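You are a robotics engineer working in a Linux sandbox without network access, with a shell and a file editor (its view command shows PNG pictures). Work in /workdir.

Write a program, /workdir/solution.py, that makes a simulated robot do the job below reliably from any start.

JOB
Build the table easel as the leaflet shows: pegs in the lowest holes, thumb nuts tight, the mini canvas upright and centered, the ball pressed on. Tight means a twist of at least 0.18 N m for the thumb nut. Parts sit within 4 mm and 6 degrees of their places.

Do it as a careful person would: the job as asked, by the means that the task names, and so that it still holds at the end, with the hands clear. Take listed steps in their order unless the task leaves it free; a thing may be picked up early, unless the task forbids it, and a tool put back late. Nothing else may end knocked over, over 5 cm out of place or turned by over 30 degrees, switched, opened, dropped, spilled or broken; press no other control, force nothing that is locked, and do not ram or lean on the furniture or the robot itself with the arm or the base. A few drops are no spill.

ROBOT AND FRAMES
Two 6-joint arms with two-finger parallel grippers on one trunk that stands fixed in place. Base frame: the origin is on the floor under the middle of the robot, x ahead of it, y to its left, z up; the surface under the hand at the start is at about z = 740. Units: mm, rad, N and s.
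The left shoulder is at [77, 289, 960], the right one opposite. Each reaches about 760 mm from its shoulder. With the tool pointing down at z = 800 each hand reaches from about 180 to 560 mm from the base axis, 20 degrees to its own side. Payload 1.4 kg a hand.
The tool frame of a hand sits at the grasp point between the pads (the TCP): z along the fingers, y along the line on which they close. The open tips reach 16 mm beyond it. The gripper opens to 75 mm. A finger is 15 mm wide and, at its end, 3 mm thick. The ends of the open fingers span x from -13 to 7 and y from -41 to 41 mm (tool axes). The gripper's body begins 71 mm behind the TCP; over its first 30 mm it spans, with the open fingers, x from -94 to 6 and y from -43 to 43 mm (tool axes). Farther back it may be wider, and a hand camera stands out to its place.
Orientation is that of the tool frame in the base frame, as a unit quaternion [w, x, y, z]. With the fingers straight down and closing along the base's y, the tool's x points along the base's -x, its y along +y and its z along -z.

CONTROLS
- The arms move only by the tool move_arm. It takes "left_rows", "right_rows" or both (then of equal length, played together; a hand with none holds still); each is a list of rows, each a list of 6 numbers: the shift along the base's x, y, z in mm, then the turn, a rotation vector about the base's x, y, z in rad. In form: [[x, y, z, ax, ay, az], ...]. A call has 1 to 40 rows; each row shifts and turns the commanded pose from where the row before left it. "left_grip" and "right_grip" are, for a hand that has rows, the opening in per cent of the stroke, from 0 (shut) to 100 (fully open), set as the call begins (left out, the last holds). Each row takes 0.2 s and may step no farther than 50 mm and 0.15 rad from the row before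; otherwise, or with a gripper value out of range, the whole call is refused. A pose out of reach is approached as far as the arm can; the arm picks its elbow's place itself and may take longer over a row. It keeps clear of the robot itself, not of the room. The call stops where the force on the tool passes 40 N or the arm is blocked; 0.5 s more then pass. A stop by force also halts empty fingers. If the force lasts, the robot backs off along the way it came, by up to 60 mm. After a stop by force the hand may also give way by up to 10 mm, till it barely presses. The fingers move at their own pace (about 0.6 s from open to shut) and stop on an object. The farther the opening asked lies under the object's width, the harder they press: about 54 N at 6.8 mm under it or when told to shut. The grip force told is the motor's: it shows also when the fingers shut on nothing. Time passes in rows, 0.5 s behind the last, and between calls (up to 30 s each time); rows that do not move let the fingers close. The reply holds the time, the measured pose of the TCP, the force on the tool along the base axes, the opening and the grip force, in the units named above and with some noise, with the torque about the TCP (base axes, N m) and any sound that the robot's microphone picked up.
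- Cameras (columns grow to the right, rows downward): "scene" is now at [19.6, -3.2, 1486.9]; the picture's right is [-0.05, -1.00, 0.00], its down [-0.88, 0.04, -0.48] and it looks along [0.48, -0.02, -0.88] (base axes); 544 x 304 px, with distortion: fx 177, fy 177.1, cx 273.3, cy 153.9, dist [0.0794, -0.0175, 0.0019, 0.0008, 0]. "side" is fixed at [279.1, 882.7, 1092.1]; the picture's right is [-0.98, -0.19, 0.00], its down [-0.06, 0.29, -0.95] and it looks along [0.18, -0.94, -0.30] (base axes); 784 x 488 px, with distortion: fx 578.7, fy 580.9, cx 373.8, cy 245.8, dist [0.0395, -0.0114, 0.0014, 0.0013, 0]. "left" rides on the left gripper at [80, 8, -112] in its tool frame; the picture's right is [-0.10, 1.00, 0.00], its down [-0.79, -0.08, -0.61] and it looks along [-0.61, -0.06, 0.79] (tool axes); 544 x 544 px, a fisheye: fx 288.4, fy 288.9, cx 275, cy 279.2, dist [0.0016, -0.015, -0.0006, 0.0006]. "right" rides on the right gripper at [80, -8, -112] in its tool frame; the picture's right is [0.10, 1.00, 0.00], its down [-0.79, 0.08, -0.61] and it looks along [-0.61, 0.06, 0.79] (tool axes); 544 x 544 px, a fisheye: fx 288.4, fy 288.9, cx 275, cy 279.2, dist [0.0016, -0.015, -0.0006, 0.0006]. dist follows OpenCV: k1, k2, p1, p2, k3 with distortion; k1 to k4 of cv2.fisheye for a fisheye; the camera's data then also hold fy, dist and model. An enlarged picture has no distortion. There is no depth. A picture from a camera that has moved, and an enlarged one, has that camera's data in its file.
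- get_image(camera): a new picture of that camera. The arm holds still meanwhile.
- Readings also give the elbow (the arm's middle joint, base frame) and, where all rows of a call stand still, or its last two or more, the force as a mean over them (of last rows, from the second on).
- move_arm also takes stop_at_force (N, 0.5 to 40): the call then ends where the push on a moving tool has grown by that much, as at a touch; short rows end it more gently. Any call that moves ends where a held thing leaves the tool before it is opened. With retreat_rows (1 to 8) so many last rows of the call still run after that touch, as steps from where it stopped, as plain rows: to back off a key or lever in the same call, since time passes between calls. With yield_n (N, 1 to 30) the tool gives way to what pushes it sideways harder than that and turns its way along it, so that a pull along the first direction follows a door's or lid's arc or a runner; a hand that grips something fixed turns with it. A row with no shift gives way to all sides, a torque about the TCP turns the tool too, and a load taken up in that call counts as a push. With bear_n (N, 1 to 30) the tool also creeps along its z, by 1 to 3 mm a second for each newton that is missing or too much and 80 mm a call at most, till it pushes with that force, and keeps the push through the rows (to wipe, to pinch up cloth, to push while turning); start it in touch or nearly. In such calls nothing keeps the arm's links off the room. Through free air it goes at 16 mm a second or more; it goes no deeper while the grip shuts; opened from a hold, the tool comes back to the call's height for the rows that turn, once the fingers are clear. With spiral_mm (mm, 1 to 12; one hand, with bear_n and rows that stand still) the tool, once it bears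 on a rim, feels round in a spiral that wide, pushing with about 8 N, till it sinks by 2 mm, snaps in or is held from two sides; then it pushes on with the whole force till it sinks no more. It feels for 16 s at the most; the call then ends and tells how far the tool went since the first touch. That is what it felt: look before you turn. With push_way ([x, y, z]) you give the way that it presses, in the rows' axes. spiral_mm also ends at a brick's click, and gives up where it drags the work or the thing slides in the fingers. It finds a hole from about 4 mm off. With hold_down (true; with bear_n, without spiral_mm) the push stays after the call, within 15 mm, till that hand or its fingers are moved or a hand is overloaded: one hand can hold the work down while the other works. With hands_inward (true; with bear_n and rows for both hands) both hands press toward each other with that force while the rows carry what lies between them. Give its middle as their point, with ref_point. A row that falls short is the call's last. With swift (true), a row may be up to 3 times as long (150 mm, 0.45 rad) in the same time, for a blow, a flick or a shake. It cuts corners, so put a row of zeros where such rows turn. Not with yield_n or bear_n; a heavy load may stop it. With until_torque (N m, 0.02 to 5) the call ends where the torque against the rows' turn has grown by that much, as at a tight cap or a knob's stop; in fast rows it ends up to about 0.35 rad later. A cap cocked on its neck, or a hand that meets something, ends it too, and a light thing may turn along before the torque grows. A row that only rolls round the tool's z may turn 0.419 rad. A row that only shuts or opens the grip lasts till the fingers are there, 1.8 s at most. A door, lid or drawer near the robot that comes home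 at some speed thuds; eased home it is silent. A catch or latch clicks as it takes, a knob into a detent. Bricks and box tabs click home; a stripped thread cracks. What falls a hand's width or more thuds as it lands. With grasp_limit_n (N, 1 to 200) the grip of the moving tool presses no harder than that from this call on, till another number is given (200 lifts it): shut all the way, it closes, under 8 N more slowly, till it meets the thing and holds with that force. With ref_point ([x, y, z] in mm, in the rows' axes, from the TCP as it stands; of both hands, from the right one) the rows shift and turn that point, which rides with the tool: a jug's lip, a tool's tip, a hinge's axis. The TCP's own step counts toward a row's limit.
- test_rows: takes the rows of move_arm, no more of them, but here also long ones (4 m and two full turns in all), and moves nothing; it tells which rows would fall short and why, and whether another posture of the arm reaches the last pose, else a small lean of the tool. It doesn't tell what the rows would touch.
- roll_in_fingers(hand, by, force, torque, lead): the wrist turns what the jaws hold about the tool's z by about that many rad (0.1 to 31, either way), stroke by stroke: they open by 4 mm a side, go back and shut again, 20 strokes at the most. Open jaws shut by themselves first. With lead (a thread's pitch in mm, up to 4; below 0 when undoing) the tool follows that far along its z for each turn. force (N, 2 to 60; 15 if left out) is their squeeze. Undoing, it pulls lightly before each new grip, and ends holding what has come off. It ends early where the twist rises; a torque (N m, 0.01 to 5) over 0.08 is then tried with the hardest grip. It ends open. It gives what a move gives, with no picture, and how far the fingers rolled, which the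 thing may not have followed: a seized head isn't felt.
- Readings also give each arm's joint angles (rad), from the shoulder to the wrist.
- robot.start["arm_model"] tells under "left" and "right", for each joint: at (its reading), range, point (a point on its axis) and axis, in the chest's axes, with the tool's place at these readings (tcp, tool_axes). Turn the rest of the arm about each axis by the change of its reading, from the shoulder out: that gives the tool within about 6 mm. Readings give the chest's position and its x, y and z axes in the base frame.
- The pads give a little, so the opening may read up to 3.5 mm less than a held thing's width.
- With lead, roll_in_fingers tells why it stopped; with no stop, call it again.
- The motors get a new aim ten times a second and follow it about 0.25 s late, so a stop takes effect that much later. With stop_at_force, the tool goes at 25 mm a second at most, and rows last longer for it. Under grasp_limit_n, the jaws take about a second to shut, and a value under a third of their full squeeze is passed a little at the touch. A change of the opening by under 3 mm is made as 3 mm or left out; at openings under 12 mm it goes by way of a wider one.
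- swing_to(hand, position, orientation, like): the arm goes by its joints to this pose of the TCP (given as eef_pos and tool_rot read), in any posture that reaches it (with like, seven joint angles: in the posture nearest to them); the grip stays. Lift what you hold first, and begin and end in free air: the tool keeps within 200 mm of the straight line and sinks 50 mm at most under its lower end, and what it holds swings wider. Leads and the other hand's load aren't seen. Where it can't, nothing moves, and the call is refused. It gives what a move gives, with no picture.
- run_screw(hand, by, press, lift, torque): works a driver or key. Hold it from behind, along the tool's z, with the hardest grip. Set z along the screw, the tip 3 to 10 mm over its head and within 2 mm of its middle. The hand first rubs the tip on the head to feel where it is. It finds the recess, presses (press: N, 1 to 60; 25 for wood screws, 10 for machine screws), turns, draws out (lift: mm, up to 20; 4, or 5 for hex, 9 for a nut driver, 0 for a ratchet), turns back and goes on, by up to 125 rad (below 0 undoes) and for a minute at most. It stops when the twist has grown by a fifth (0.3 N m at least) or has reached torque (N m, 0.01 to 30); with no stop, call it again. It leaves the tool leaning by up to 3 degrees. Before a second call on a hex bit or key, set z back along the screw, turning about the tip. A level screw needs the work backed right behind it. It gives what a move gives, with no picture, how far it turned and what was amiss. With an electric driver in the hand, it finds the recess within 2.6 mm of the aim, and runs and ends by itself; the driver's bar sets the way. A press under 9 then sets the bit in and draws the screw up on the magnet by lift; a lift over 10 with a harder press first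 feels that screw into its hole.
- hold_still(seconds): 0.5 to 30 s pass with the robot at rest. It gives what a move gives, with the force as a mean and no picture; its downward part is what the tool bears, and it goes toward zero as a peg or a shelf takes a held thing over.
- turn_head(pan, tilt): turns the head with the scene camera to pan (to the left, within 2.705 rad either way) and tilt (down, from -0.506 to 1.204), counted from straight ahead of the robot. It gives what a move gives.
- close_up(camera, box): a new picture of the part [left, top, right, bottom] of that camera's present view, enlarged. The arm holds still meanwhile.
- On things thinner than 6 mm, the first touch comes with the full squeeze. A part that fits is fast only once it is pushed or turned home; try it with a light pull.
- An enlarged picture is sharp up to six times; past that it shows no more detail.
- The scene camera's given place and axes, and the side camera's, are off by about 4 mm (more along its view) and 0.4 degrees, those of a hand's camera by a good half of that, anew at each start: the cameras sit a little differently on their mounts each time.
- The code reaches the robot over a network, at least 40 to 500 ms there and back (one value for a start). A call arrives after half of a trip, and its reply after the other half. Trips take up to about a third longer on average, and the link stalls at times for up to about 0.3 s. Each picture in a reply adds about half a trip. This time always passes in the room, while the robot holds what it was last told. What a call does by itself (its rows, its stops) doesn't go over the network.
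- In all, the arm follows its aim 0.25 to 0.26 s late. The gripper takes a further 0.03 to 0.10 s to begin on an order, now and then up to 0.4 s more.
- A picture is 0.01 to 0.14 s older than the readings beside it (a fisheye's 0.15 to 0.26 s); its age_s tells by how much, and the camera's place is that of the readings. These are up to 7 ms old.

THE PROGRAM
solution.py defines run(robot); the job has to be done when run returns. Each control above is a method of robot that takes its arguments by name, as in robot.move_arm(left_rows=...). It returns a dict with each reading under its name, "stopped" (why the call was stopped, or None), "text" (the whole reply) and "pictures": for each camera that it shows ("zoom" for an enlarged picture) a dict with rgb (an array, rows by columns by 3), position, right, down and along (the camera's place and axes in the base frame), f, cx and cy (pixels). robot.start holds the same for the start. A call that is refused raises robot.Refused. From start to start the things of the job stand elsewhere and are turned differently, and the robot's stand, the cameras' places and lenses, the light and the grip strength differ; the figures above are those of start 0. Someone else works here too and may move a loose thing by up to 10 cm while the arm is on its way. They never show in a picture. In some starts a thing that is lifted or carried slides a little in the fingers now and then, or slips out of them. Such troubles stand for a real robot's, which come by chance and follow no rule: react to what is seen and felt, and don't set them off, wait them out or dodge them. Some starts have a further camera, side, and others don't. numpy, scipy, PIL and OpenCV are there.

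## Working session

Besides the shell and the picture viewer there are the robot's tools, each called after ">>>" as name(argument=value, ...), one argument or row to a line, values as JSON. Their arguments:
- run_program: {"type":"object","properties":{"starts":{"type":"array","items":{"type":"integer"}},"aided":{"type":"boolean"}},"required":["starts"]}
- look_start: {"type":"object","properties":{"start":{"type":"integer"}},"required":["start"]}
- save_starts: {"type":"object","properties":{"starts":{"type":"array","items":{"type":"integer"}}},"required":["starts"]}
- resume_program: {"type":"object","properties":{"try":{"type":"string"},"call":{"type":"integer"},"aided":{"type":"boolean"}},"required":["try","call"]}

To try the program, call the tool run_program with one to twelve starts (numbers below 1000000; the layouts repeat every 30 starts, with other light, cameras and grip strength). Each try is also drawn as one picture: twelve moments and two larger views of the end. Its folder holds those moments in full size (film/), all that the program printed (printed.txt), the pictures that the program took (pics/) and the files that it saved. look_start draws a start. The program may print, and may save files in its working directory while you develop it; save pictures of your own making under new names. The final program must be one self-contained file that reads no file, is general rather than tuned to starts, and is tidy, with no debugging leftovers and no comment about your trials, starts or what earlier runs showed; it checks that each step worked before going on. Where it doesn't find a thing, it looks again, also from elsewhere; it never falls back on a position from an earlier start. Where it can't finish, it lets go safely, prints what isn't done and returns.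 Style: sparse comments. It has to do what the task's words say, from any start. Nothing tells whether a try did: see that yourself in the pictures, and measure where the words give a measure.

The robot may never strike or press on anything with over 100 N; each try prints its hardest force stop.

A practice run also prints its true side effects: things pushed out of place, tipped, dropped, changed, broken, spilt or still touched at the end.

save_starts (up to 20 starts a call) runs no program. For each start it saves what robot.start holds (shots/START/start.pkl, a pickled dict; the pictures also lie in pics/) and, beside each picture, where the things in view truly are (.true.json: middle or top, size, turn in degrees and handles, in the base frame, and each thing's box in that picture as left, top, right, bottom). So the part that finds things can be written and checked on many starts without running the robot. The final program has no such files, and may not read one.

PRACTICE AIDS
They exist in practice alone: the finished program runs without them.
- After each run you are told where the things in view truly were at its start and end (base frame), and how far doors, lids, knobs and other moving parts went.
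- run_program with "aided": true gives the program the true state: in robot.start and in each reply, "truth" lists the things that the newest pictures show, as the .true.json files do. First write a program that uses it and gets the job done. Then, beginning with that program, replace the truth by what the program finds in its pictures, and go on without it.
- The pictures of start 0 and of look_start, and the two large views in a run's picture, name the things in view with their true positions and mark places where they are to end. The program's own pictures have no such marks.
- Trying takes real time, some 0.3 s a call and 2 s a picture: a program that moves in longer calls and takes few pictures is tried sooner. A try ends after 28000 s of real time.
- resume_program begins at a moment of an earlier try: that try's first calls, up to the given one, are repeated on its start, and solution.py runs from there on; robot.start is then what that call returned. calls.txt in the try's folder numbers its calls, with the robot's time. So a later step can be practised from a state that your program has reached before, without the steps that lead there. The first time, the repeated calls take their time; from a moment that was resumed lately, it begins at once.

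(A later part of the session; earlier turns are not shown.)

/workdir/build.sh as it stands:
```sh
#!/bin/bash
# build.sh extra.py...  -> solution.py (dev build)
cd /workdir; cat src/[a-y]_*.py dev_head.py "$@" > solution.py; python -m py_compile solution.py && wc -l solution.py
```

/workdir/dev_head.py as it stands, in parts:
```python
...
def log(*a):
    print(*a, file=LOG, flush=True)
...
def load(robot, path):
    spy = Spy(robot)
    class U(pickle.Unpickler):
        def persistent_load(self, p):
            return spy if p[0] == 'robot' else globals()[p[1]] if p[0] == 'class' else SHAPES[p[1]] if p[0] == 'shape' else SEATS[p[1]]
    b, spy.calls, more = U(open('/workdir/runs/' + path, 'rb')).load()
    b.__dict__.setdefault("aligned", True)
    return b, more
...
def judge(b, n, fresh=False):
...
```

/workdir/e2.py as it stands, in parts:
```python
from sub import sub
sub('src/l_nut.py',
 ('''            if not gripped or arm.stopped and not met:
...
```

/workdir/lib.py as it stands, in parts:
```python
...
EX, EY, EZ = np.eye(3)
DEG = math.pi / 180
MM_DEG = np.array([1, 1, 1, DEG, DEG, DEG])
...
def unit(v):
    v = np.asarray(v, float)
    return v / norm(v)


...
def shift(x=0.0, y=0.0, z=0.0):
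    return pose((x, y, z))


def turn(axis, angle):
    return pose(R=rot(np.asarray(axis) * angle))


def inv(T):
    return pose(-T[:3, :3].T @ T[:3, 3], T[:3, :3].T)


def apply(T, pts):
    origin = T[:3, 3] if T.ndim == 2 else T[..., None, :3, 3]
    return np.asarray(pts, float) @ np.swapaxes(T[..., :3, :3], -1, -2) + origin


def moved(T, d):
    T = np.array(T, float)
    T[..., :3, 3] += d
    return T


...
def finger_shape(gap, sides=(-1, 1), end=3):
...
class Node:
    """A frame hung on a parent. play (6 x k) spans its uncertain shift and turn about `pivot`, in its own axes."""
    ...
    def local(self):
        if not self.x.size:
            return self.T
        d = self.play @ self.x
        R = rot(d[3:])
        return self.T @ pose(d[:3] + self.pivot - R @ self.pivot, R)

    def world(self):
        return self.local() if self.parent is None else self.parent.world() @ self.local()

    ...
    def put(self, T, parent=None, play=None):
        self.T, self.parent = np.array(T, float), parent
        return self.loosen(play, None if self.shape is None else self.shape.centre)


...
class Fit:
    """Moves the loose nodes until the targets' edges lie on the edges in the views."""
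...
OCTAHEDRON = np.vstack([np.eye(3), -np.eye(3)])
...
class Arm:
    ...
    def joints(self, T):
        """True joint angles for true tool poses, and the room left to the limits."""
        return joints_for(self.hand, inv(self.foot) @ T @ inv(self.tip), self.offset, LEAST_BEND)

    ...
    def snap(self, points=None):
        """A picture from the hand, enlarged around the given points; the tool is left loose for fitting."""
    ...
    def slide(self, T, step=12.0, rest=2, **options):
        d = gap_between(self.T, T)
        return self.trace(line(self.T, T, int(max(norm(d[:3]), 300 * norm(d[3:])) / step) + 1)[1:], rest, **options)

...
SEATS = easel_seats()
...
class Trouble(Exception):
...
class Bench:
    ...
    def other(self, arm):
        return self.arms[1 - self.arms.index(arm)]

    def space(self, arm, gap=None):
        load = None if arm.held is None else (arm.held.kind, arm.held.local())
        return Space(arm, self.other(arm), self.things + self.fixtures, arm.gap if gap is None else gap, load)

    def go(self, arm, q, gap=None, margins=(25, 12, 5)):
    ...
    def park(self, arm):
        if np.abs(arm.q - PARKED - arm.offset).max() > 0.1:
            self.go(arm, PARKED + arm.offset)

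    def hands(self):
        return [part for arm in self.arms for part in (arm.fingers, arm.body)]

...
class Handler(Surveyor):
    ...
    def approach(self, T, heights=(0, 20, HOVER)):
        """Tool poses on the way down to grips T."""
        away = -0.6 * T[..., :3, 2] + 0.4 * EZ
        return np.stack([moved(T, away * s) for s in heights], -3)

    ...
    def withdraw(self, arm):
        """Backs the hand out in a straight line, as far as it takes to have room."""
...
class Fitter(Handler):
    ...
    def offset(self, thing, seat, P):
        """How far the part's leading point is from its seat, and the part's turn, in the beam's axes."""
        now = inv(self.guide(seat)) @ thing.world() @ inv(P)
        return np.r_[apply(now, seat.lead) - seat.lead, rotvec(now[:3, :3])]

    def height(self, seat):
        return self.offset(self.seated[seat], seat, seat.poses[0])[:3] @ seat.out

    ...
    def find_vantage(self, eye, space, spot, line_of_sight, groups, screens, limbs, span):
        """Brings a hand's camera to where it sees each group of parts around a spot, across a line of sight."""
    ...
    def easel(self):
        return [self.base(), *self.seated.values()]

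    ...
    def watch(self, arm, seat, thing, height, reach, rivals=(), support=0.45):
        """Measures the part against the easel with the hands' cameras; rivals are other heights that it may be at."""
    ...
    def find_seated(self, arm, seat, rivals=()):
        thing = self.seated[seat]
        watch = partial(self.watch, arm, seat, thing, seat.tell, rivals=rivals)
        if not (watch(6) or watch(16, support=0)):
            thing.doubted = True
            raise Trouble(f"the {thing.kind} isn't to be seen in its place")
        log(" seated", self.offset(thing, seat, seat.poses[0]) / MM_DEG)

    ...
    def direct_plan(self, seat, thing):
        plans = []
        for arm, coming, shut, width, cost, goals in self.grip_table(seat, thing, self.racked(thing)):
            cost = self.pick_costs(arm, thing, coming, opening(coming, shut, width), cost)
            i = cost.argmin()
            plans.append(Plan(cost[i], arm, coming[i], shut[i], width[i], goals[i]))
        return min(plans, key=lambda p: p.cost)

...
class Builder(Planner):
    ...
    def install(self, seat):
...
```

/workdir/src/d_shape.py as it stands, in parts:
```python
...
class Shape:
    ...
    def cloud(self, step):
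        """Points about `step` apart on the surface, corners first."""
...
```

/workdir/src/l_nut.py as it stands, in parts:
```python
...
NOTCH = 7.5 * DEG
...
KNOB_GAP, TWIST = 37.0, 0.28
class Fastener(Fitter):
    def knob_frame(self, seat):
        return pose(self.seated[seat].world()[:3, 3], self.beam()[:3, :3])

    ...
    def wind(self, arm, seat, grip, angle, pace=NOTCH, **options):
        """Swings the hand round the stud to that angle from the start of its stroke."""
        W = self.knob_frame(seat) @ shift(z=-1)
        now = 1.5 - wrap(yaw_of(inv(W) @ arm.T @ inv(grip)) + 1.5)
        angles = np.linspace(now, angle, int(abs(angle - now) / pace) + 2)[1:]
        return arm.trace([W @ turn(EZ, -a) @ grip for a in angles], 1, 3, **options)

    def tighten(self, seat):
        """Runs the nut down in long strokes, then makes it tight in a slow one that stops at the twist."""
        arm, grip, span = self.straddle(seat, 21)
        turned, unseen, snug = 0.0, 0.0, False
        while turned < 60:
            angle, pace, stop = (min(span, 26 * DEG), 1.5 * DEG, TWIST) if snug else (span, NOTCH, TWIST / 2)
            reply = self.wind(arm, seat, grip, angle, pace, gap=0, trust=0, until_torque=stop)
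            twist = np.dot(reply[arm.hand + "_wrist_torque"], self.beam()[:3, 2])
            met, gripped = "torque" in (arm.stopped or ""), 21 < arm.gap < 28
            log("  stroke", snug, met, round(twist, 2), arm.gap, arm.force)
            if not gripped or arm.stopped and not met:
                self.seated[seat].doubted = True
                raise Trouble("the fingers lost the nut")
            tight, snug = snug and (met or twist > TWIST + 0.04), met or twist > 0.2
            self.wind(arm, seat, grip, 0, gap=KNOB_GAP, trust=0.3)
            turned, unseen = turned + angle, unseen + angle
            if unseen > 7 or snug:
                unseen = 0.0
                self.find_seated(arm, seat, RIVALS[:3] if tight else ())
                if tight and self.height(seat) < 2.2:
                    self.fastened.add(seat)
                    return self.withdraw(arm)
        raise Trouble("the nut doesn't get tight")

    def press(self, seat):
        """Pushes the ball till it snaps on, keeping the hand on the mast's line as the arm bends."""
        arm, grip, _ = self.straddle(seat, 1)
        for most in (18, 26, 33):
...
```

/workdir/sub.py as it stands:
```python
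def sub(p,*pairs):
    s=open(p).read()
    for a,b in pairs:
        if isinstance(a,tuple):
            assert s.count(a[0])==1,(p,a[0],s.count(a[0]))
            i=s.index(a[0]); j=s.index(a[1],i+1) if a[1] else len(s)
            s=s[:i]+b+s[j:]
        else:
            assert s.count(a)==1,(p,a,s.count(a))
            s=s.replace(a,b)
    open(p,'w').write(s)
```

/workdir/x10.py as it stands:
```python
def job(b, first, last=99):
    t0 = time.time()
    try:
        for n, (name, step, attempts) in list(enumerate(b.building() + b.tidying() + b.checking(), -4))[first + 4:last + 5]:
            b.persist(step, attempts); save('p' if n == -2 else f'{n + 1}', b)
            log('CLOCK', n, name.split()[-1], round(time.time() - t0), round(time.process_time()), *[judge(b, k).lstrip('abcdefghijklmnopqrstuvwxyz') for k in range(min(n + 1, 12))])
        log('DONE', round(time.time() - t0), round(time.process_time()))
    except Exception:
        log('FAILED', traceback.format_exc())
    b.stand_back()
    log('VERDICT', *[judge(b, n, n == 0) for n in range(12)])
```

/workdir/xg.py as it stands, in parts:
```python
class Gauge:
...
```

```bash
cd /workdir; python - <<'E'
from sub import sub
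sub('src/l_nut.py',
('''    def tighten(self, seat):
''','''    def nudge_rail(self, arm, seat, grip, span):
        """Slackens the nut and pushes the rail forward on its stud with one finger, lest the mast lean back."""
        across = max(np.arange(0, span + 0.01, NOTCH), key=lambda a: abs((turn(EZ, -a) @ grip)[1, 1]))
        low = shift(z=-11) @ turn(EZ, -across) @ grip
        gap = 44 + 40 * abs(low[0, 1])
        fingers = apply(low, finger_shape(gap, end=1).cloud(3))
        free = np.abs(fingers[fingers[:, 2] < 1, 1]).min() - 14.5
        log("  NUDGE", across / DEG, gap, free)
        if free > 3:
            self.wind(arm, seat, grip, min(span, 75 * DEG))
            self.wind(arm, seat, grip, 0, gap=0, trust=0)
            self.wind(arm, seat, grip, across, gap=gap, trust=0.3)
            for forward, up in ((0, 0), (free + 6, 0), (0, 0), (0, 11)):
                arm.slide(self.knob_frame(seat) @ shift(0, -forward, up) @ low, 3, trust=0)
                log("  nudged", apply(inv(self.knob_frame(seat) @ shift(*low[:3, 3])), arm.T[:3, 3]), arm.force)
            self.wind(arm, seat, grip, 0, gap=KNOB_GAP)

    def tighten(self, seat):
'''),
('''        turned, unseen, snug = 0.0, 0.0, False
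''','''        turned, unseen, snug, nudged = 0.0, 0.0, False, False
'''),
('''                    return self.withdraw(arm)
        raise Trouble("the nut doesn't get tight")
''','''                    return self.withdraw(arm)
            if snug and not nudged and self.height(seat) < 2.2:
                snug, nudged = False, True
                self.nudge_rail(arm, seat, grip, span)
        raise Trouble("the nut doesn't get tight")
'''))
E
cat > x28.py <<'E'
def run(robot):
    b, more = load(robot, '080_start334/state_6.pkl')
    job(b, 6, 7)
    g = Gauge(b, b.arms[0]); g('start')
    for k in (5, 6, 7): log('OFF', k, b.offset(b.seated[SEATS[k]], SEATS[k], SEATS[k].poses[0]) / MM_DEG)
E
grep -n "def cloud" -A14 src/d_shape.py; ./build.sh x10.py xg.py x28.py
```

```text
101:    def cloud(self, step):
102-        """Points about `step` apart on the surface, corners first."""
103-        pts = [self.verts]
104-        for hull in self.hulls:
105-            for a, b, c in hull[ConvexHull(hull).simplices]:
106-                n = int(max(norm(a - b), norm(b - c), norm(c - a)) / step * 2) + 1
107-                u, v = (w[:, None] / n for w in np.triu_indices(n + 1))
108-                pts.append(a * u + b * (v - u) + c * (1 - v))
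109-        pts = np.vstack(pts)
110-        pts = pts[self.distance(pts) > -0.1]
111-        tree, keep = cKDTree(pts), np.ones(len(pts), bool)
112-        for i in range(len(pts)):
113-            if keep[i]:
114-                keep[tree.query_ball_point(pts[i], 0.7 * step)] = False
115-                keep[i] = True
3235 solution.py
```

>>> resume_program(
  try="080_start334",
  call=408,
  aided=true,
)

```text
start 334: the program ran to its end; ended at 1445 s after 193 calls; force stops 0; side effects: none; picture: runs/084_start334/film.png
truly, at the start (base frame, mm): easel base middle [564.0, 191.0, 764.0], turned -1.0 degrees; easel upright middle [504.0, 469.0, 748.0], turned -1.0 degrees; ledge peg middle [318.0, 257.0, 747.0], turned 81.0 degrees; easel upright middle [440.0, 514.0, 748.0], turned 10.0 degrees; ledge peg middle [305.0, -113.0, 747.0], turned -107.0 degrees; canvas ledge middle [332.0, 25.0, 750.0], turned -91.0 degrees; cross rail middle [476.0, 38.0, 748.0], turned -20.0 degrees; easel mast middle [368.0, 565.0, 746.0], turned 1.0 degrees; mini canvas middle [652.0, 498.0, 821.0], turned -114.0 degrees; canvas clamp middle [604.0, -154.0, 753.0], turned 76.0 degrees; thumb nut middle [432.0, -110.0, 747.0], turned 76.0 degrees; thumb nut middle [584.0, -245.0, 747.0], turned 10.0 degrees; mast ball middle [540.0, -67.0, 751.0], turned -75.0 degrees; wine charm box middle [380.0, -590.0, 753.0], turned -82.0 degrees; peg holder middle [360.0, -150.0, 755.0], turned -90.0 degrees; varnish jar middle [380.0, -690.0, 760.0], turned -90.0 degrees
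truly, at the end (base frame, mm): easel base middle [407.0, 31.0, 764.0], turned 164.0 degrees; easel upright middle [472.0, 24.0, 848.0], turned -17.0 degrees; ledge peg middle [476.0, 35.0, 803.0], turned 156.0 degrees; easel upright middle [347.0, 60.0, 848.0], turned -18.0 degrees; ledge peg middle [351.0, 72.0, 803.0], turned 157.0 degrees; canvas ledge middle [416.0, 60.0, 821.0], turned 164.0 degrees; cross rail middle [405.0, 29.0, 916.0], turned -16.0 degrees; easel mast middle [368.0, 565.0, 746.0], turned 1.0 degrees; mini canvas middle [652.0, 498.0, 821.0], turned -114.0 degrees; canvas clamp middle [604.0, -154.0, 753.0], turned 76.0 degrees; thumb nut middle [343.0, 46.0, 930.0], turned -68.0 degrees; thumb nut middle [468.0, 9.0, 930.0], turned -24.0 degrees; mast ball middle [540.0, -67.0, 751.0], turned -75.0 degrees; peg holder middle [360.0, -150.0, 755.0], turned -90.0 degrees; wine charm box middle [380.0, -590.0, 753.0], turned -82.0 degrees; varnish jar middle [380.0, -690.0, 760.0], turned -90.0 degrees
```

```bash
cd /workdir; grep -v -e watch -e shown -e 'stroke False False' runs/084*/log.txt | cut -c1-170
```

```text
DIRECT nut right 1.81 [[-0.92, 0.0, 0.38, -3.35], [0.0, 1.0, 0.0, 0.0], [-0.38, 0.0, -0.92, 19.08]]
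look nut 0.94 [1.45] [ 0.25 -0.79  0.    0.    0.   -1.16] [-0.04  0.05 -0.14  0.01  0.09 -0.01]
look nut 0.94 [1.45] [-0.07  0.84  0.    0.    0.    1.84] [ 0.03 -0.28  0.07 -0.    0.09  0.01]
at grip [ 0.93 -0.68 -0.02  0.22 -0.16 -0.64] None [-4.8  -0.23  1.1 ]
shut 24.3 26 [-0.56  0.36  0.43]
hold nut 0.93 [-0.29  0.33 -0.49 -0.12 -0.53 -0.09] 24.3
line up [0.82]
hold nut 0.89 [ 0.2   0.38 -0.14 -0.12 -0.04 -0.09] 24.3
eye 692 60 2.58 243 [ 0.15 -0.97 -0.17] [ 0.79 -0.04 -0.61]
 sight [ 0.84  0.54 32.59  0.42 -0.7   0.91] at 11.599999999999994 [1.23 0.54 0.63]
SAVED 6h423 call 423
 sight [-0.86  0.39 16.6   0.13 -0.33  0.19] at 11.599999999999994 [-1.8 -1.3 -0.7]
 sight [-0.18  0.87 13.14  0.42  0.4   0.03] at 11.599999999999994 [3.4 2.  0.2]
 sight [-0.06 -0.77 13.93 -1.23 -0.36 -0.72] at 11.599999999999994 [-1.8 -1.  -1.7]
 sight [-0.25 -0.76  9.48  0.49  0.19  0.58] at 11.599999999999994 [-2.4 -2.5 -0.9]
   rivals [ 6.17  0.    3.    9.   12.  ] [1.35 0.33 1.29 1.28 0.29]
 seated [-0.37 -0.16  6.18  0.04  0.05 -0.01]
STROKE right 149.99999999999997
 seated [-0.13 -0.77  6.88 -0.11  0.11 -0.45]
 seated [ 0.35 -1.27  6.54  0.06 -0.02  0.15]
 seated [ 0.43 -1.38  5.15 -0.7  -0.13 -0.11]
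 seated [ 0.41 -0.75  4.21  0.28  0.03  1.82]
 seated [ 0.66 -0.27  3.16  0.19  0.17 -0.34]
 seated [ 0.28 -0.33  1.86  0.11  0.15  0.21]
   # 484 move_arm stopped in row 16 (right hand): the torque grew by the amount asked; the commanded pose is now the measured one
  stroke False True 0.03 24.3 [1.1 0.  0.7]
 seated [ 0.27 -0.13  0.68 -0.04 -0.14 -1.18]
  NUDGE 127.49999999999999 44.000000000000014 7.800000000000011
  nudged [-0.29  0.09  0.44] [-1.16 -1.83 -0.39]
  nudged [  0.27 -11.6   -0.06] [-2.99 -4.03 -1.04]
  nudged [-0.07  1.08 -1.41] [3.07 3.54 0.67]
  nudged [0.24 0.22 9.52] [-0.04 -0.28 -1.12]
   # 495 move_arm stopped in row 14 (right hand): the torque grew by the amount asked; the commanded pose is now the measured one
  stroke False True -0.06 24.3 [-2.4 -2.4 -1.8]
 seated [-0.25 -0.87  0.52 -0.    0.    0.15]
   # 498 move_arm stopped in row 12 (right hand): the torque grew by the amount asked; the commanded pose is now the measured one
  stroke True True 0.21 24.6 [ 1.2  0.2 -0.3]
   rivals [0.67 3.   6.  ] [1.12 1.09 0.43]
 seated [-0.26 -0.55  0.63 -0.22 -0.25  0.03]
SAVED 7 call 501
CLOCK 6 nut 179 9 [1,0,0] [0,1,0] [0,-1,0] [-1,0,0] [0,1,-1] [1,1,1] [0,1,1]
DIRECT nut right 2.02 [[-0.25, 0.97, -0.07, 0.56], [0.93, 0.26, 0.25, -2.07], [0.26, 0.0, -0.97, 19.01]]
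look nut 0.84 [1.3] [0.4  0.17 0.   0.   0.   4.79] [-0.26 -0.05  0.77  0.02 -0.01  0.  ]
look nut 0.81 [1.26] [-0.27  0.15  0.    0.    0.    0.58] [-0.13  0.07  0.19 -0.01  0.01 -0.  ]
at grip [-0.29 -0.59 -0.22 -0.22  0.18 -0.19] None [-2.41 -1.03  1.19]
shut 24.9 26 [-0.74 -0.43  0.4 ]
hold nut 0.84 [ 0.08  0.67 -0.36 -0.33 -0.23  0.06] 24.9
line up [0.74]
hold nut 0.77 [ 0.19  0.1   0.13  0.06 -0.06  0.04] 24.9
eye 678 26 2.12 223 [-0.5  -0.77 -0.41] [-0.24  0.18 -0.95]
 sight [ 1.76  1.26 27.09  0.49 -0.41  0.24] at 11.599999999999994 [ 0.4  -0.19 -0.49]
SAVED 7h516 call 516
 sight [ 0.24 -0.27 17.3  -0.06  0.08 -0.27] at 11.599999999999994 [-0.2 -0.3  0.5]
 sight [-0.84 -1.9   9.65 -0.46  2.07 -0.26] at 11.599999999999994 [0.6 2.2 4.4]
STIR
 sight [-1.29 -0.6   9.21 -0.01 -0.41  0.21] at 11.599999999999994 [0.4  1.83 1.87]
   rivals [ 6.43  0.    3.    9.   12.  ] [1.3  0.64 0.74 0.9  0.88]
 seated [-0.26 -0.3   6.44 -0.2  -0.35 -0.07]
STROKE right 157.5
 seated [-0.32 -0.19  6.64 -0.5  -0.63  0.11]
 seated [-0.32  0.1   6.75 -0.53 -0.53 -0.05]
 seated [ 0.64 -0.12  5.4  -0.77 -0.22  0.5 ]
 seated [ 0.29 -0.2   4.19 -0.44 -0.18 -0.5 ]
 seated [ 0.57 -0.57  2.56 -0.54 -0.25 -0.16]
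 seated [ 0.29 -0.84  1.02 -0.37 -0.22  0.47]
   # 571 move_arm stopped in row 24 (right hand): the torque grew by the amount asked; the commanded pose is now the measured one
  stroke False True -0.11 24.6 [1.6 1.8 0.5]
 seated [ 0.48 -0.8   0.37 -0.22 -0.27  0.28]
  NUDGE 127.49999999999999 44.000000000000014 7.800000000000004
  nudged [0.09 0.67 0.36] [1.37 1.01 1.09]
  nudged [  0.63 -11.04   0.66] [-2.35 -4.5  -1.77]
  nudged [-0.1   0.33 -1.44] [2.27 4.08 0.84]
  nudged [-0.6   0.39  9.56] [ 0.12  0.6  -1.84]
   # 582 move_arm stopped in row 14 (right hand): the torque grew by the amount asked; the commanded pose is now the measured one
  stroke False True -0.07 24.6 [-1.  -1.8 -1.8]
 seated [ 0.27 -0.42  0.45 -0.46 -0.36  0.02]
   # 585 move_arm stopped in row 16 (right hand): the torque grew by the amount asked; the commanded pose is now the measured one
  stroke True True -0.03 24.0 [1.2 0.8 2.2]
   rivals [0.1 3.  6. ] [1.24 1.2  0.47]
 seated [ 0.62 -0.97  0.04 -0.48 -0.38 -0.01]
SAVED 8 call 588
CLOCK 7 nut 360 18 [1,0,0] [1,0,0] [0,-1,0] [0,-2,-1] [-1,0,-1] [1,2,1] [0,1,0] [1,0,0]
DONE 360 18
VERDICT upright[1,0,0] upright[1,0,0] peg[0,-1,0] peg[0,-2,-1] ledge[-1,0,-1] rail[1,2,1] nut[0,1,0] nut[1,0,0] mast[185,-466,-226] canvas[-107,-467,-162] clamp[-240,163,
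eye 735 60 2.75 193 [ 0.47 -0.13 -0.87] [-0.28 -0.94 -0.17]
GAUGE True [-0.48  0.14 -0.86]
G start      0 base  0.00 rail  0.00 nut  0.00 nut  0.00 ledge  0.00 | [1,2,1] [0,1,0] [1,0,0] [-155,85,-255]
OFF 5 [ 0.99  1.23  2.1  -1.03  0.11 -0.27]
OFF 6 [-0.79  0.01 -0.18 -0.25  0.44  0.01]
OFF 7 [ 0.04 -0.37  0.43  0.05  0.5  -0.01]
```

```bash
cd /workdir; cat > x29.py <<'E'
def run(robot):
    b, more = load(robot, '080_start334/state_6.pkl')
    seat = SEATS[5]; rail = b.seated[seat]
    plan = b.direct_plan(seat, rail); arm = plan.arm; eye = b.other(arm)
    log('plan', arm.hand, plan.cost, plan.shut.round(2).tolist(), plan.gap)
    b.park(eye)
    b.go(arm, arm.joints(b.approach(rail.world() @ plan.shut)[2])[0], plan.gap)
    for step in (1, 0):
        b.find_seated(arm, seat)
        arm.slide(b.approach(rail.world() @ plan.shut)[step], 6, trust=0.4)
    beam = b.beam(); spot = apply(beam, (0, 0, 145))
    groups = [[('rail', rail.world())], [(t.kind, t.world()) for k, t in b.seated.items() if k.kind == 'upright']]
    log('vantage', b.find_vantage(eye, b.space(eye), spot, beam[:3, 1], groups, b.things + [arm.fingers, arm.body], np.zeros((0, 3)), 110))
    b.watch(eye, seat, rail, 0, 8); b.watch(eye, seat, rail, 0, 4)
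    log('view', beam[:3, :3].T @ unit(spot - eye.lens.world()[:3, 3]))
    R = beam[:3, :3]
    parts = [b.seated[SEATS[k]] for k in (5, 0, 1)]
    nodes = {t: Node(t.world(), shape=t.shape) for t in b.easel()}
    first, rows = [], []
    def g(tag):
        views = [eye.snap(apply(beam, (x, 0, 142)) + 25 * OCTAHEDRON) for x in (-65, 65)]
        eye.tool.put(eye.T)
        for n in nodes.values():
            own = n.T[:3, :3].T @ R
            n.put(n.local(), play=np.c_[np.r_[own[:, :2] * 2.5, np.zeros((3, 2))], np.r_[np.zeros(3), own[:, 0] * 0.3 * DEG], np.r_[np.zeros(3), own[:, 2] * 0.6 * DEG]])
        fit = Fit(views, list(nodes.values()), b.hands(), 5, 3)
        r = np.array([(R.T @ apply(nodes[parts[0]].world(), (x, 0, 16)))[1] for x in (-65, 65)])
        if (parts[0].world()[:3, 0] @ R[:, 0]) < 0: r = r[::-1]
        s = np.array([(R.T @ apply(nodes[t].world(), (0, 0, 166)))[1] for t in parts[1:]])
        if not first: first.append(s)
        log('G', tag.ljust(10), 'stud', s - first[0], 'rail-stud', r - s, *[judge(b, k) for k in (0, 1, 5)])
        rows.append(np.vstack([cv2.resize(v.rgb, (300, 300)) for v in views]))
        cv2.imwrite('studs.jpg', np.hstack(rows)[..., ::-1])
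    g('start'); robot.hold_still(seconds=30); g('30 s')
    T = arm.T; back = beam[:3, 1]
    free = plan.gap / 2 - 14.5
    arm.slide(moved(T, -(free + 6) * back), 3, trust=0); g('pushed')
    arm.slide(T, 3, trust=0); g('freed')
    for k in (5, 30, 30):
        robot.hold_still(seconds=k); g(f'+{k}')
E
./build.sh x10.py xg.py x29.py
```

```text
3270 solution.py
```

>>> resume_program(
  try="080_start334",
  call=408,
  aided=true,
)

```text
start 334: the program ran to its end; ended at 923 s after 36 calls; force stops 0; side effects: none; picture: runs/085_start334/film.png
truly, at the start (base frame, mm): easel base middle [564.0, 191.0, 764.0], turned -1.0 degrees; easel upright middle [504.0, 469.0, 748.0], turned -1.0 degrees; ledge peg middle [318.0, 257.0, 747.0], turned 81.0 degrees; easel upright middle [440.0, 514.0, 748.0], turned 10.0 degrees; ledge peg middle [305.0, -113.0, 747.0], turned -107.0 degrees; canvas ledge middle [332.0, 25.0, 750.0], turned -91.0 degrees; cross rail middle [476.0, 38.0, 748.0], turned -20.0 degrees; easel mast middle [368.0, 565.0, 746.0], turned 1.0 degrees; mini canvas middle [652.0, 498.0, 821.0], turned -114.0 degrees; canvas clamp middle [604.0, -154.0, 753.0], turned 76.0 degrees; thumb nut middle [432.0, -110.0, 747.0], turned 76.0 degrees; thumb nut middle [584.0, -245.0, 747.0], turned 10.0 degrees; mast ball middle [540.0, -67.0, 751.0], turned -75.0 degrees; wine charm box middle [380.0, -590.0, 753.0], turned -82.0 degrees; peg holder middle [360.0, -150.0, 755.0], turned -90.0 degrees; varnish jar middle [380.0, -690.0, 760.0], turned -90.0 degrees
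truly, at the end (base frame, mm): easel base middle [409.0, 33.0, 764.0], turned 165.0 degrees; easel upright middle [475.0, 27.0, 848.0], turned -15.0 degrees; ledge peg middle [478.0, 38.0, 803.0], turned 158.0 degrees; easel upright middle [349.0, 61.0, 848.0], turned -15.0 degrees; ledge peg middle [352.0, 72.0, 803.0], turned 159.0 degrees; canvas ledge middle [416.0, 62.0, 821.0], turned 165.0 degrees; cross rail middle [409.0, 33.0, 916.0], turned -15.0 degrees; easel mast middle [368.0, 565.0, 746.0], turned 1.0 degrees; mini canvas middle [652.0, 498.0, 821.0], turned -114.0 degrees; canvas clamp middle [604.0, -154.0, 753.0], turned 76.0 degrees; thumb nut middle [432.0, -110.0, 747.0], turned 76.0 degrees; thumb nut middle [584.0, -245.0, 747.0], turned 10.0 degrees; mast ball middle [540.0, -67.0, 751.0], turned -75.0 degrees; peg holder middle [360.0, -150.0, 755.0], turned -90.0 degrees; leaflet middle [824.0, 73.0, 873.0], turned -81.0 degrees
```

```bash
cd /workdir; grep -v -e watch -e shown -e 'stroke False False' runs/085*/log.txt | cut -c1-170
```

```text
plan left 0.2617993877991494 [[0.97, 0.0, -0.26, 2.05], [0.0, -1.0, 0.0, 0.0], [-0.26, -0.0, -0.97, 15.73], [0.0, 0.0, 0.0, 1.0]] 44.0
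 seated [ 0.01  0.62  2.1  -0.37  0.   -0.3 ]
 seated [-0.34  0.62  2.29 -0.34 -0.14 -0.25]
eye 717 14 2.16 300 [ 0.92  0.16 -0.35] [-0.26 -0.95 -0.17]
vantage True
view [-0.85 -0.33 -0.4 ]
G start      stud [0. 0.] rail-stud [ 0.59 -1.07] upright[0,1,0] upright[0,0,0] rail[0,2,1]
G 30 s       stud [-0.05  0.17] rail-stud [ 0.91 -1.07] upright[0,1,0] upright[0,0,0] rail[0,2,1]
G pushed     stud [-3.88 -4.19] rail-stud [1.7  1.67] upright[0,-1,0] upright[0,-2,0] rail[1,-3,1]
G freed      stud [-0.64 -0.64] rail-stud [-0.72 -2.54] upright[0,0,0] upright[0,0,0] rail[0,0,1]
G +5         stud [-0.47 -0.5 ] rail-stud [-0.79 -2.59] upright[0,0,0] upright[0,0,0] rail[0,0,1]
G +30        stud [2.16 1.49] rail-stud [-0.33 -1.45] upright[0,0,0] upright[0,0,0] rail[0,0,1]
G +30        stud [1.39 0.82] rail-stud [-0.57 -1.71] upright[0,0,0] upright[0,0,0] rail[0,0,1]
```

View /workdir/runs/085_start334/studs.jpg

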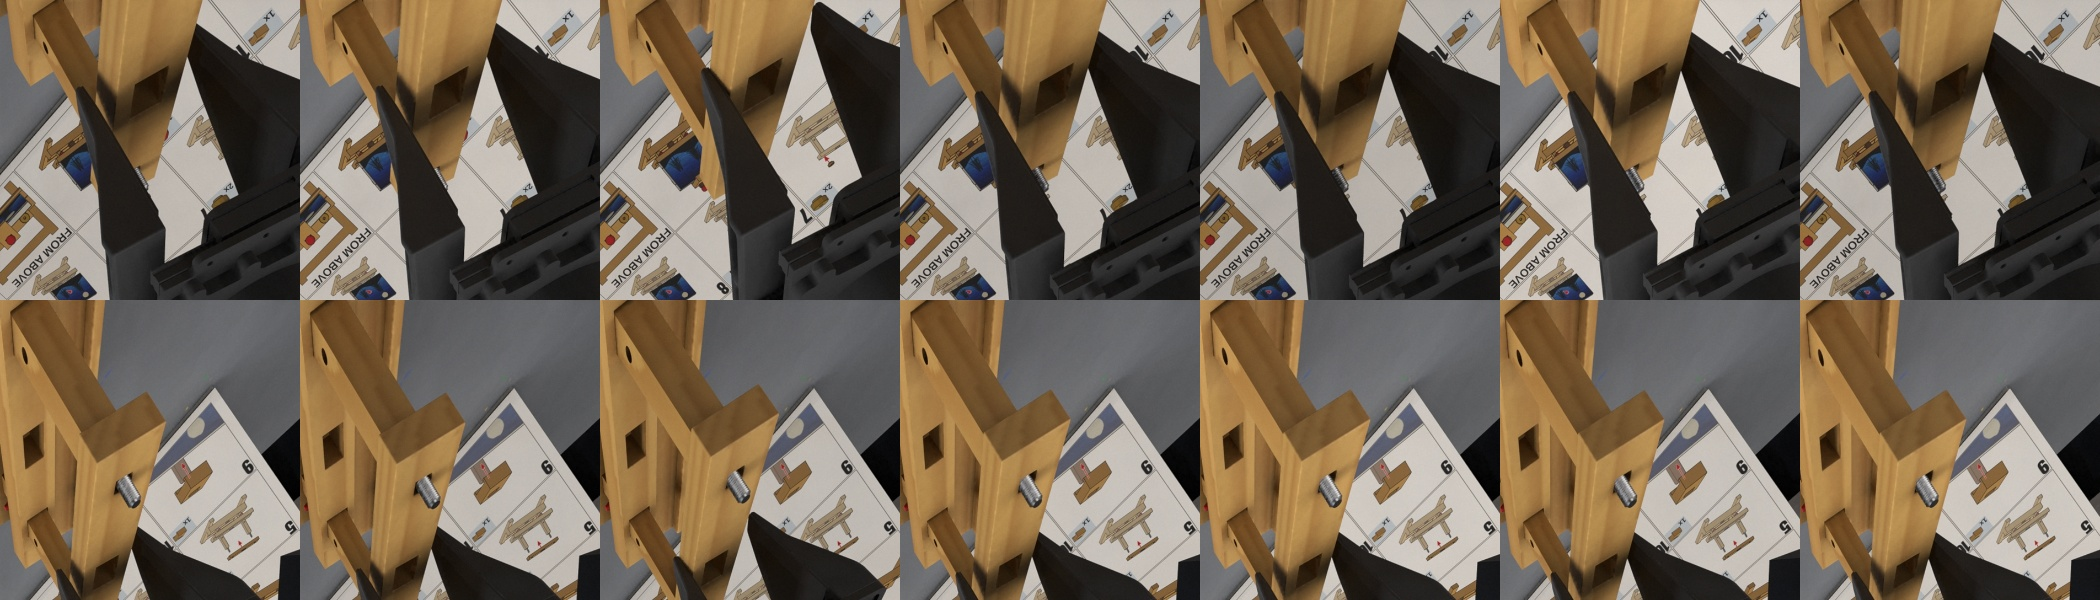

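```bash
cd /workdir; cat > x30.py <<'E'
def rel(b, tag):
    rail = b.seated[SEATS[5]]; B = inv(b.beam()); out = []
    for i, x in enumerate((-65, 65)):
        hole = min((apply(B @ rail.world(), (k * 65, 0, 16)) for k in (-1, 1)), key=lambda p: abs(p[0] - x))
        stud = apply(B @ b.seated[SEATS[i]].world(), (0, 0, 164))
        nut = apply(B @ b.seated[SEATS[6 + i]].world(), (0, 0, 7)) if SEATS[6 + i] in b.seated else stud
        out.append(f'hole {hole[1]:5.2f} h-stud {hole[1] - stud[1]:5.2f} h-nut {hole[1] - nut[1]:5.2f} z {nut[2] - hole[2] - 7:5.2f} |')
    log('REL', tag.ljust(8), *out, *[judge(b, k).lstrip('abcdefghijklmnopqrstuvwxyz') for k in (0, 1, 5, 6, 7)])
def spy_on(b):
    plain, nudge = b.find_seated, b.nudge_rail
    def fs(arm, seat, rivals=()):
        plain(arm, seat, rivals); rel(b, seat.kind)
    def nd(arm, seat, grip, span):
        nudge(arm, seat, grip, span); plain(arm, seat); rel(b, 'nudged')
    b.find_seated, b.nudge_rail = fs, nd
def run(robot):
    b, more = load(robot, '080_start334/state_6.pkl')
    spy_on(b)
    seat = SEATS[5]; rail = b.seated[seat]
    plan = b.direct_plan(seat, rail); arm = plan.arm
    b.park(b.other(arm))
    b.go(arm, arm.joints(b.approach(rail.world() @ plan.shut)[2])[0], plan.gap)
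    for step in (1, 0):
        b.find_seated(arm, seat)
        arm.slide(b.approach(rail.world() @ plan.shut)[step], 6, trust=0.4)
    T = arm.T; back = b.beam()[:3, 1]
    b.find_seated(arm, seat)
    arm.slide(moved(T, -(plan.gap / 2 - 14.5 + 6) * back), 3, trust=0)
    arm.slide(T, 3, trust=0); log('PUSHED')
    b.find_seated(arm, seat)
    b.withdraw(arm)
    for k in (6, 7): b.install(SEATS[k]); log('INSTALLED')
E
./build.sh x10.py xg.py x30.py
```

```text
3262 solution.py
```

>>> resume_program(
  try="080_start334",
  call=408,
  aided=true,
)

```text
start 334: the program crashed; ended at 856 s after 34 calls; force stops 0; side effects: kit easel nut1 is still touched; picture: runs/086_start334/film.png
truly, at the start (base frame, mm): easel base middle [564.0, 191.0, 764.0], turned -1.0 degrees; easel upright middle [504.0, 469.0, 748.0], turned -1.0 degrees; ledge peg middle [318.0, 257.0, 747.0], turned 81.0 degrees; easel upright middle [440.0, 514.0, 748.0], turned 10.0 degrees; ledge peg middle [305.0, -113.0, 747.0], turned -107.0 degrees; canvas ledge middle [332.0, 25.0, 750.0], turned -91.0 degrees; cross rail middle [476.0, 38.0, 748.0], turned -20.0 degrees; easel mast middle [368.0, 565.0, 746.0], turned 1.0 degrees; mini canvas middle [652.0, 498.0, 821.0], turned -114.0 degrees; canvas clamp middle [604.0, -154.0, 753.0], turned 76.0 degrees; thumb nut middle [432.0, -110.0, 747.0], turned 76.0 degrees; thumb nut middle [584.0, -245.0, 747.0], turned 10.0 degrees; mast ball middle [540.0, -67.0, 751.0], turned -75.0 degrees; wine charm box middle [380.0, -590.0, 753.0], turned -82.0 degrees; peg holder middle [360.0, -150.0, 755.0], turned -90.0 degrees; varnish jar middle [380.0, -690.0, 760.0], turned -90.0 degrees
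truly, at the end (base frame, mm): easel base middle [409.0, 33.0, 764.0], turned 165.0 degrees; easel upright middle [475.0, 27.0, 848.0], turned -15.0 degrees; ledge peg middle [478.0, 38.0, 803.0], turned 158.0 degrees; easel upright middle [349.0, 61.0, 848.0], turned -15.0 degrees; ledge peg middle [352.0, 72.0, 803.0], turned 159.0 degrees; canvas ledge middle [416.0, 62.0, 821.0], turned 165.0 degrees; cross rail middle [409.0, 33.0, 916.0], turned -15.0 degrees; easel mast middle [368.0, 565.0, 746.0], turned 1.0 degrees; mini canvas middle [652.0, 498.0, 821.0], turned -114.0 degrees; canvas clamp middle [604.0, -154.0, 753.0], turned 76.0 degrees; thumb nut middle [432.0, -110.0, 747.0], turned 76.0 degrees; thumb nut middle [469.0, 6.0, 963.0], turned 76.0 degrees; mast ball middle [540.0, -67.0, 751.0], turned -75.0 degrees; peg holder middle [360.0, -150.0, 755.0], turned -90.0 degrees; leaflet middle [824.0, 73.0, 873.0], turned -81.0 degrees; canvas holder middle [653.0, 497.0, 755.0], turned -114.0 degrees
Traceback (most recent call last):
  File "solution.py", line 3262, in run
    for k in (6, 7): b.install(SEATS[k]); log('INSTALLED')
                     ~~~~~~~~~^^^^^^^^^^
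  File "solution.py", line 2986, in install
    self.insert(seat)
    ~~~~~~~~~~~^^^^^^
  File "solution.py", line 2931, in insert
    save(f"{SEATS.index(seat)}h{self.robot.calls}", self, P=P)
    ~~~~^^^^^^^^^^^^^^^^^^^^^^^^^^^^^^^^^^^^^^^^^^^^^^^^^^^^^^
  File "solution.py", line 3159, in save
    with open(f'state_{tag}.pkl', 'wb') as f: _P(f).dump((b, b.robot.calls, more))
                                              ~~~~~~~~~~^^^^^^^^^^^^^^^^^^^^^^^^^^
AttributeError: Can't get local object 'spy_on.<locals>.fs'
```

```bash
cd /workdir; grep -e REL -e PUSHED -e INSTALLED -e 'True' -e NUDGE -e STROKE runs/086*/log.txt | cut -c1-190
```

```text
REL rail     hole  0.12 h-stud  0.86 h-nut  0.86 z -9.59 | hole  0.20 h-stud  0.30 h-nut  0.30 z -9.52 | [0,1,0] [0,0,0] [0,2,1] [6,159,-158] [-124,159,-158]
REL rail     hole  0.42 h-stud  0.93 h-nut  0.93 z -9.78 | hole  0.62 h-stud  0.43 h-nut  0.43 z -9.45 | [0,1,0] [0,0,0] [0,2,1] [6,159,-158] [-124,159,-158]
REL rail     hole  0.34 h-stud  0.90 h-nut  0.90 z -10.09 | hole  0.65 h-stud  0.38 h-nut  0.38 z -9.56 | [0,1,0] [0,0,0] [0,2,1] [6,159,-158] [-124,159,-158]
PUSHED
REL rail     hole -1.68 h-stud -0.88 h-nut -0.88 z -10.14 | hole -1.37 h-stud -1.05 h-nut -1.05 z -9.55 | [0,0,0] [0,0,0] [0,0,1] [6,159,-158] [-124,159,-158]
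```

```bash
cd /workdir; python - <<'E'
from sub import sub
sub('x30.py',("    spy_on(b)\n","    spy_on(b); globals()['save'] = lambda *a, **k: None\n"))
E
./build.sh x10.py xg.py x30.py
```

```text
3262 solution.py
```

>>> resume_program(
  try="080_start334",
  call=408,
  aided=true,
)

```text
start 334: the program ran to its end; ended at 1433 s after 197 calls; force stops 0; side effects: none; picture: runs/087_start334/film.png
truly, at the start (base frame, mm): easel base middle [564.0, 191.0, 764.0], turned -1.0 degrees; easel upright middle [504.0, 469.0, 748.0], turned -1.0 degrees; ledge peg middle [318.0, 257.0, 747.0], turned 81.0 degrees; easel upright middle [440.0, 514.0, 748.0], turned 10.0 degrees; ledge peg middle [305.0, -113.0, 747.0], turned -107.0 degrees; canvas ledge middle [332.0, 25.0, 750.0], turned -91.0 degrees; cross rail middle [476.0, 38.0, 748.0], turned -20.0 degrees; easel mast middle [368.0, 565.0, 746.0], turned 1.0 degrees; mini canvas middle [652.0, 498.0, 821.0], turned -114.0 degrees; canvas clamp middle [604.0, -154.0, 753.0], turned 76.0 degrees; thumb nut middle [432.0, -110.0, 747.0], turned 76.0 degrees; thumb nut middle [584.0, -245.0, 747.0], turned 10.0 degrees; mast ball middle [540.0, -67.0, 751.0], turned -75.0 degrees; wine charm box middle [380.0, -590.0, 753.0], turned -82.0 degrees; peg holder middle [360.0, -150.0, 755.0], turned -90.0 degrees; varnish jar middle [380.0, -690.0, 760.0], turned -90.0 degrees
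truly, at the end (base frame, mm): easel base middle [407.0, 32.0, 764.0], turned 164.0 degrees; easel upright middle [473.0, 24.0, 848.0], turned -18.0 degrees; ledge peg middle [477.0, 36.0, 803.0], turned 156.0 degrees; easel upright middle [348.0, 61.0, 848.0], turned -18.0 degrees; ledge peg middle [352.0, 73.0, 803.0], turned 157.0 degrees; canvas ledge middle [416.0, 61.0, 821.0], turned 164.0 degrees; cross rail middle [407.0, 31.0, 916.0], turned -17.0 degrees; easel mast middle [368.0, 565.0, 746.0], turned 1.0 degrees; mini canvas middle [652.0, 498.0, 821.0], turned -114.0 degrees; canvas clamp middle [604.0, -154.0, 753.0], turned 76.0 degrees; thumb nut middle [344.0, 47.0, 931.0], turned -8.0 degrees; thumb nut middle [469.0, 10.0, 931.0], turned 47.0 degrees; mast ball middle [540.0, -67.0, 751.0], turned -75.0 degrees; peg holder middle [360.0, -150.0, 755.0], turned -90.0 degrees
```

```bash
cd /workdir; grep -e REL -e PUSHED -e INSTALLED -e 'True' -e NUDGE -e STROKE runs/087*/log.txt | cut -c1-190
```

```text
REL rail     hole  0.22 h-stud  0.99 h-nut  0.99 z -9.74 | hole  0.35 h-stud  0.36 h-nut  0.36 z -9.46 | [0,1,0] [0,0,0] [0,2,1] [6,159,-158] [-124,159,-158]
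REL rail     hole  0.35 h-stud  0.88 h-nut  0.88 z -9.90 | hole  0.65 h-stud  0.41 h-nut  0.41 z -9.31 | [0,1,0] [0,0,0] [0,2,1] [6,159,-158] [-124,159,-158]
REL rail     hole  0.09 h-stud  0.91 h-nut  0.91 z -10.21 | hole  0.38 h-stud  0.39 h-nut  0.39 z -9.58 | [0,1,0] [0,0,0] [0,2,1] [6,159,-158] [-124,159,-158]
PUSHED
REL rail     hole -1.62 h-stud -0.91 h-nut -0.91 z -10.19 | hole -1.07 h-stud -0.98 h-nut -0.98 z -9.57 | [0,0,0] [0,0,0] [0,0,1] [6,159,-158] [-124,159,-158]
REL nut      hole  1.91 h-stud -0.08 h-nut -0.21 z  6.15 | hole -0.72 h-stud -0.72 h-nut -0.72 z -8.04 | [0,1,0] [0,0,0] [1,1,1] [0,3,7] [-130,3,7]
STROKE right 149.99999999999997
REL nut      hole  1.78 h-stud -0.95 h-nut -1.18 z  7.56 | hole -0.40 h-stud  0.38 h-nut  0.38 z -8.16 | [0,1,0] [0,0,0] [1,1,1] [0,3,7] [-130,3,7]
REL nut      hole  1.82 h-stud -1.22 h-nut -0.74 z  7.12 | hole -0.96 h-stud -0.06 h-nut -0.06 z -8.12 | [0,1,0] [0,0,0] [1,1,1] [0,3,7] [-130,3,7]
REL nut      hole  1.32 h-stud -1.11 h-nut -0.08 z  5.84 | hole  0.07 h-stud  1.13 h-nut  1.13 z -8.07 | [1,1,0] [0,0,0] [-1,1,1] [1,1,5] [-129,1,5]
REL nut      hole  1.30 h-stud -0.86 h-nut -0.12 z  4.61 | hole  0.12 h-stud  1.15 h-nut  1.15 z -8.08 | [0,1,0] [0,0,0] [0,2,1] [1,1,4] [-129,1,4]
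REL nut      hole  1.13 h-stud -0.85 h-nut  0.23 z  3.09 | hole  0.34 h-stud  1.17 h-nut  1.17 z -8.20 | [1,1,0] [0,0,0] [-1,1,1] [1,1,3] [-129,1,3]
REL nut      hole  0.76 h-stud -0.85 h-nut  0.13 z  1.90 | hole  0.19 h-stud  1.03 h-nut  1.03 z -8.21 | [0,1,0] [0,0,0] [-1,1,1] [1,1,2] [-129,1,2]
  stroke False True -0.08 24.9 [-0.1 -0.1  0. ]
REL nut      hole  1.31 h-stud -0.62 h-nut -0.84 z  1.40 | hole  1.84 h-stud  1.71 h-nut  1.71 z -8.18 | [0,1,0] [0,1,0] [0,4,0] [0,2,0] [-130,2,0]
  NUDGE 127.49999999999999 44.000000000000014 7.800000000000001
REL nudged   hole  1.09 h-stud -0.93 h-nut -0.54 z  1.17 | hole  1.55 h-stud  1.27 h-nut  1.27 z -7.99 | [0,1,0] [0,1,0] [0,4,1] [1,2,1] [-129,2,1]
  stroke False True -0.05 24.6 [-2.  -0.5  0. ]
REL nut      hole  1.11 h-stud -0.89 h-nut -0.33 z  0.96 | hole  1.89 h-stud  1.38 h-nut  1.38 z -7.98 | [0,1,0] [0,1,0] [0,4,0] [0,2,0] [-130,2,0]
  stroke True True 0.19 24.3 [-2.4 -3.  -0.8]
REL nut      hole  0.25 h-stud -1.00 h-nut  0.10 z  0.76 | hole -0.50 h-stud -0.75 h-nut -0.75 z -8.09 | [0,1,0] [0,1,0] [-1,1,1] [0,1,1] [-130,1,1]
INSTALLED
REL nut      hole  1.64 h-stud  1.89 h-nut  0.92 z -0.20 | hole  2.70 h-stud  1.05 h-nut  0.51 z  6.21 | [0,1,0] [0,1,0] [0,4,0] [0,2,0] [1,3,7]
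STROKE right 157.5
REL nut      hole  0.66 h-stud  0.66 h-nut -0.37 z  0.58 | hole  2.95 h-stud  0.86 h-nut  0.28 z  6.59 | [0,1,0] [0,1,0] [0,4,0] [0,2,0] [1,3,7]
REL nut      hole  0.32 h-stud  0.32 h-nut  0.25 z -0.11 | hole  2.74 h-stud  0.68 h-nut  0.02 z  6.90 | [0,1,0] [0,1,0] [0,4,0] [0,2,0] [1,3,7]
REL nut      hole -0.17 h-stud -0.17 h-nut -0.17 z -0.13 | hole  2.78 h-stud  0.01 h-nut  0.16 z  5.18 | [0,1,0] [0,1,0] [0,4,0] [1,4,0] [1,4,6]
REL nut      hole -1.02 h-stud -1.02 h-nut -1.02 z  0.03 | hole  1.59 h-stud -0.07 h-nut  0.32 z  4.08 | [0,1,0] [1,0,0] [0,2,1] [0,1,0] [1,1,4]
REL nut      hole -1.04 h-stud -1.04 h-nut -0.61 z -0.07 | hole  1.40 h-stud -0.17 h-nut  0.42 z  2.68 | [0,1,0] [1,0,0] [0,2,1] [0,1,1] [1,1,3]
REL nut      hole -0.84 h-stud -0.84 h-nut -0.40 z  0.01 | hole  1.42 h-stud -0.09 h-nut  0.41 z  1.29 | [0,1,0] [1,0,0] [0,2,1] [0,1,1] [0,1,1]
  stroke False True -0.08 24.9 [1.1 2.  1.9]
REL nut      hole -1.32 h-stud -1.32 h-nut -1.08 z -0.08 | hole  1.09 h-stud -0.12 h-nut  0.52 z  0.51 | [0,0,0] [0,0,0] [-2,1,1] [-1,1,1] [0,0,1]
  NUDGE 127.49999999999999 44.000000000000014 7.800000000000004
REL nudged   hole -0.77 h-stud -0.77 h-nut -0.04 z -0.01 | hole -0.50 h-stud -2.25 h-nut -1.40 z  0.77 | [0,0,0] [0,0,0] [-1,0,1] [-1,1,1] [0,0,1]
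  stroke False True -0.04 24.6 [1.7 1.9 1.4]
REL nut      hole -1.39 h-stud -1.39 h-nut -1.22 z  0.22 | hole  0.27 h-stud -1.21 h-nut -0.67 z  0.37 | [-1,1,0] [0,0,0] [0,1,1] [-1,1,1] [0,0,1]
  stroke True True -0.12 24.3 [-2.3 -2.  -0.8]
REL nut      hole -1.41 h-stud -1.41 h-nut -0.62 z -0.10 | hole  0.22 h-stud -1.28 h-nut -0.43 z  0.12 | [-1,1,0] [0,0,0] [0,1,1] [-1,1,1] [0,0,1]
INSTALLED
```

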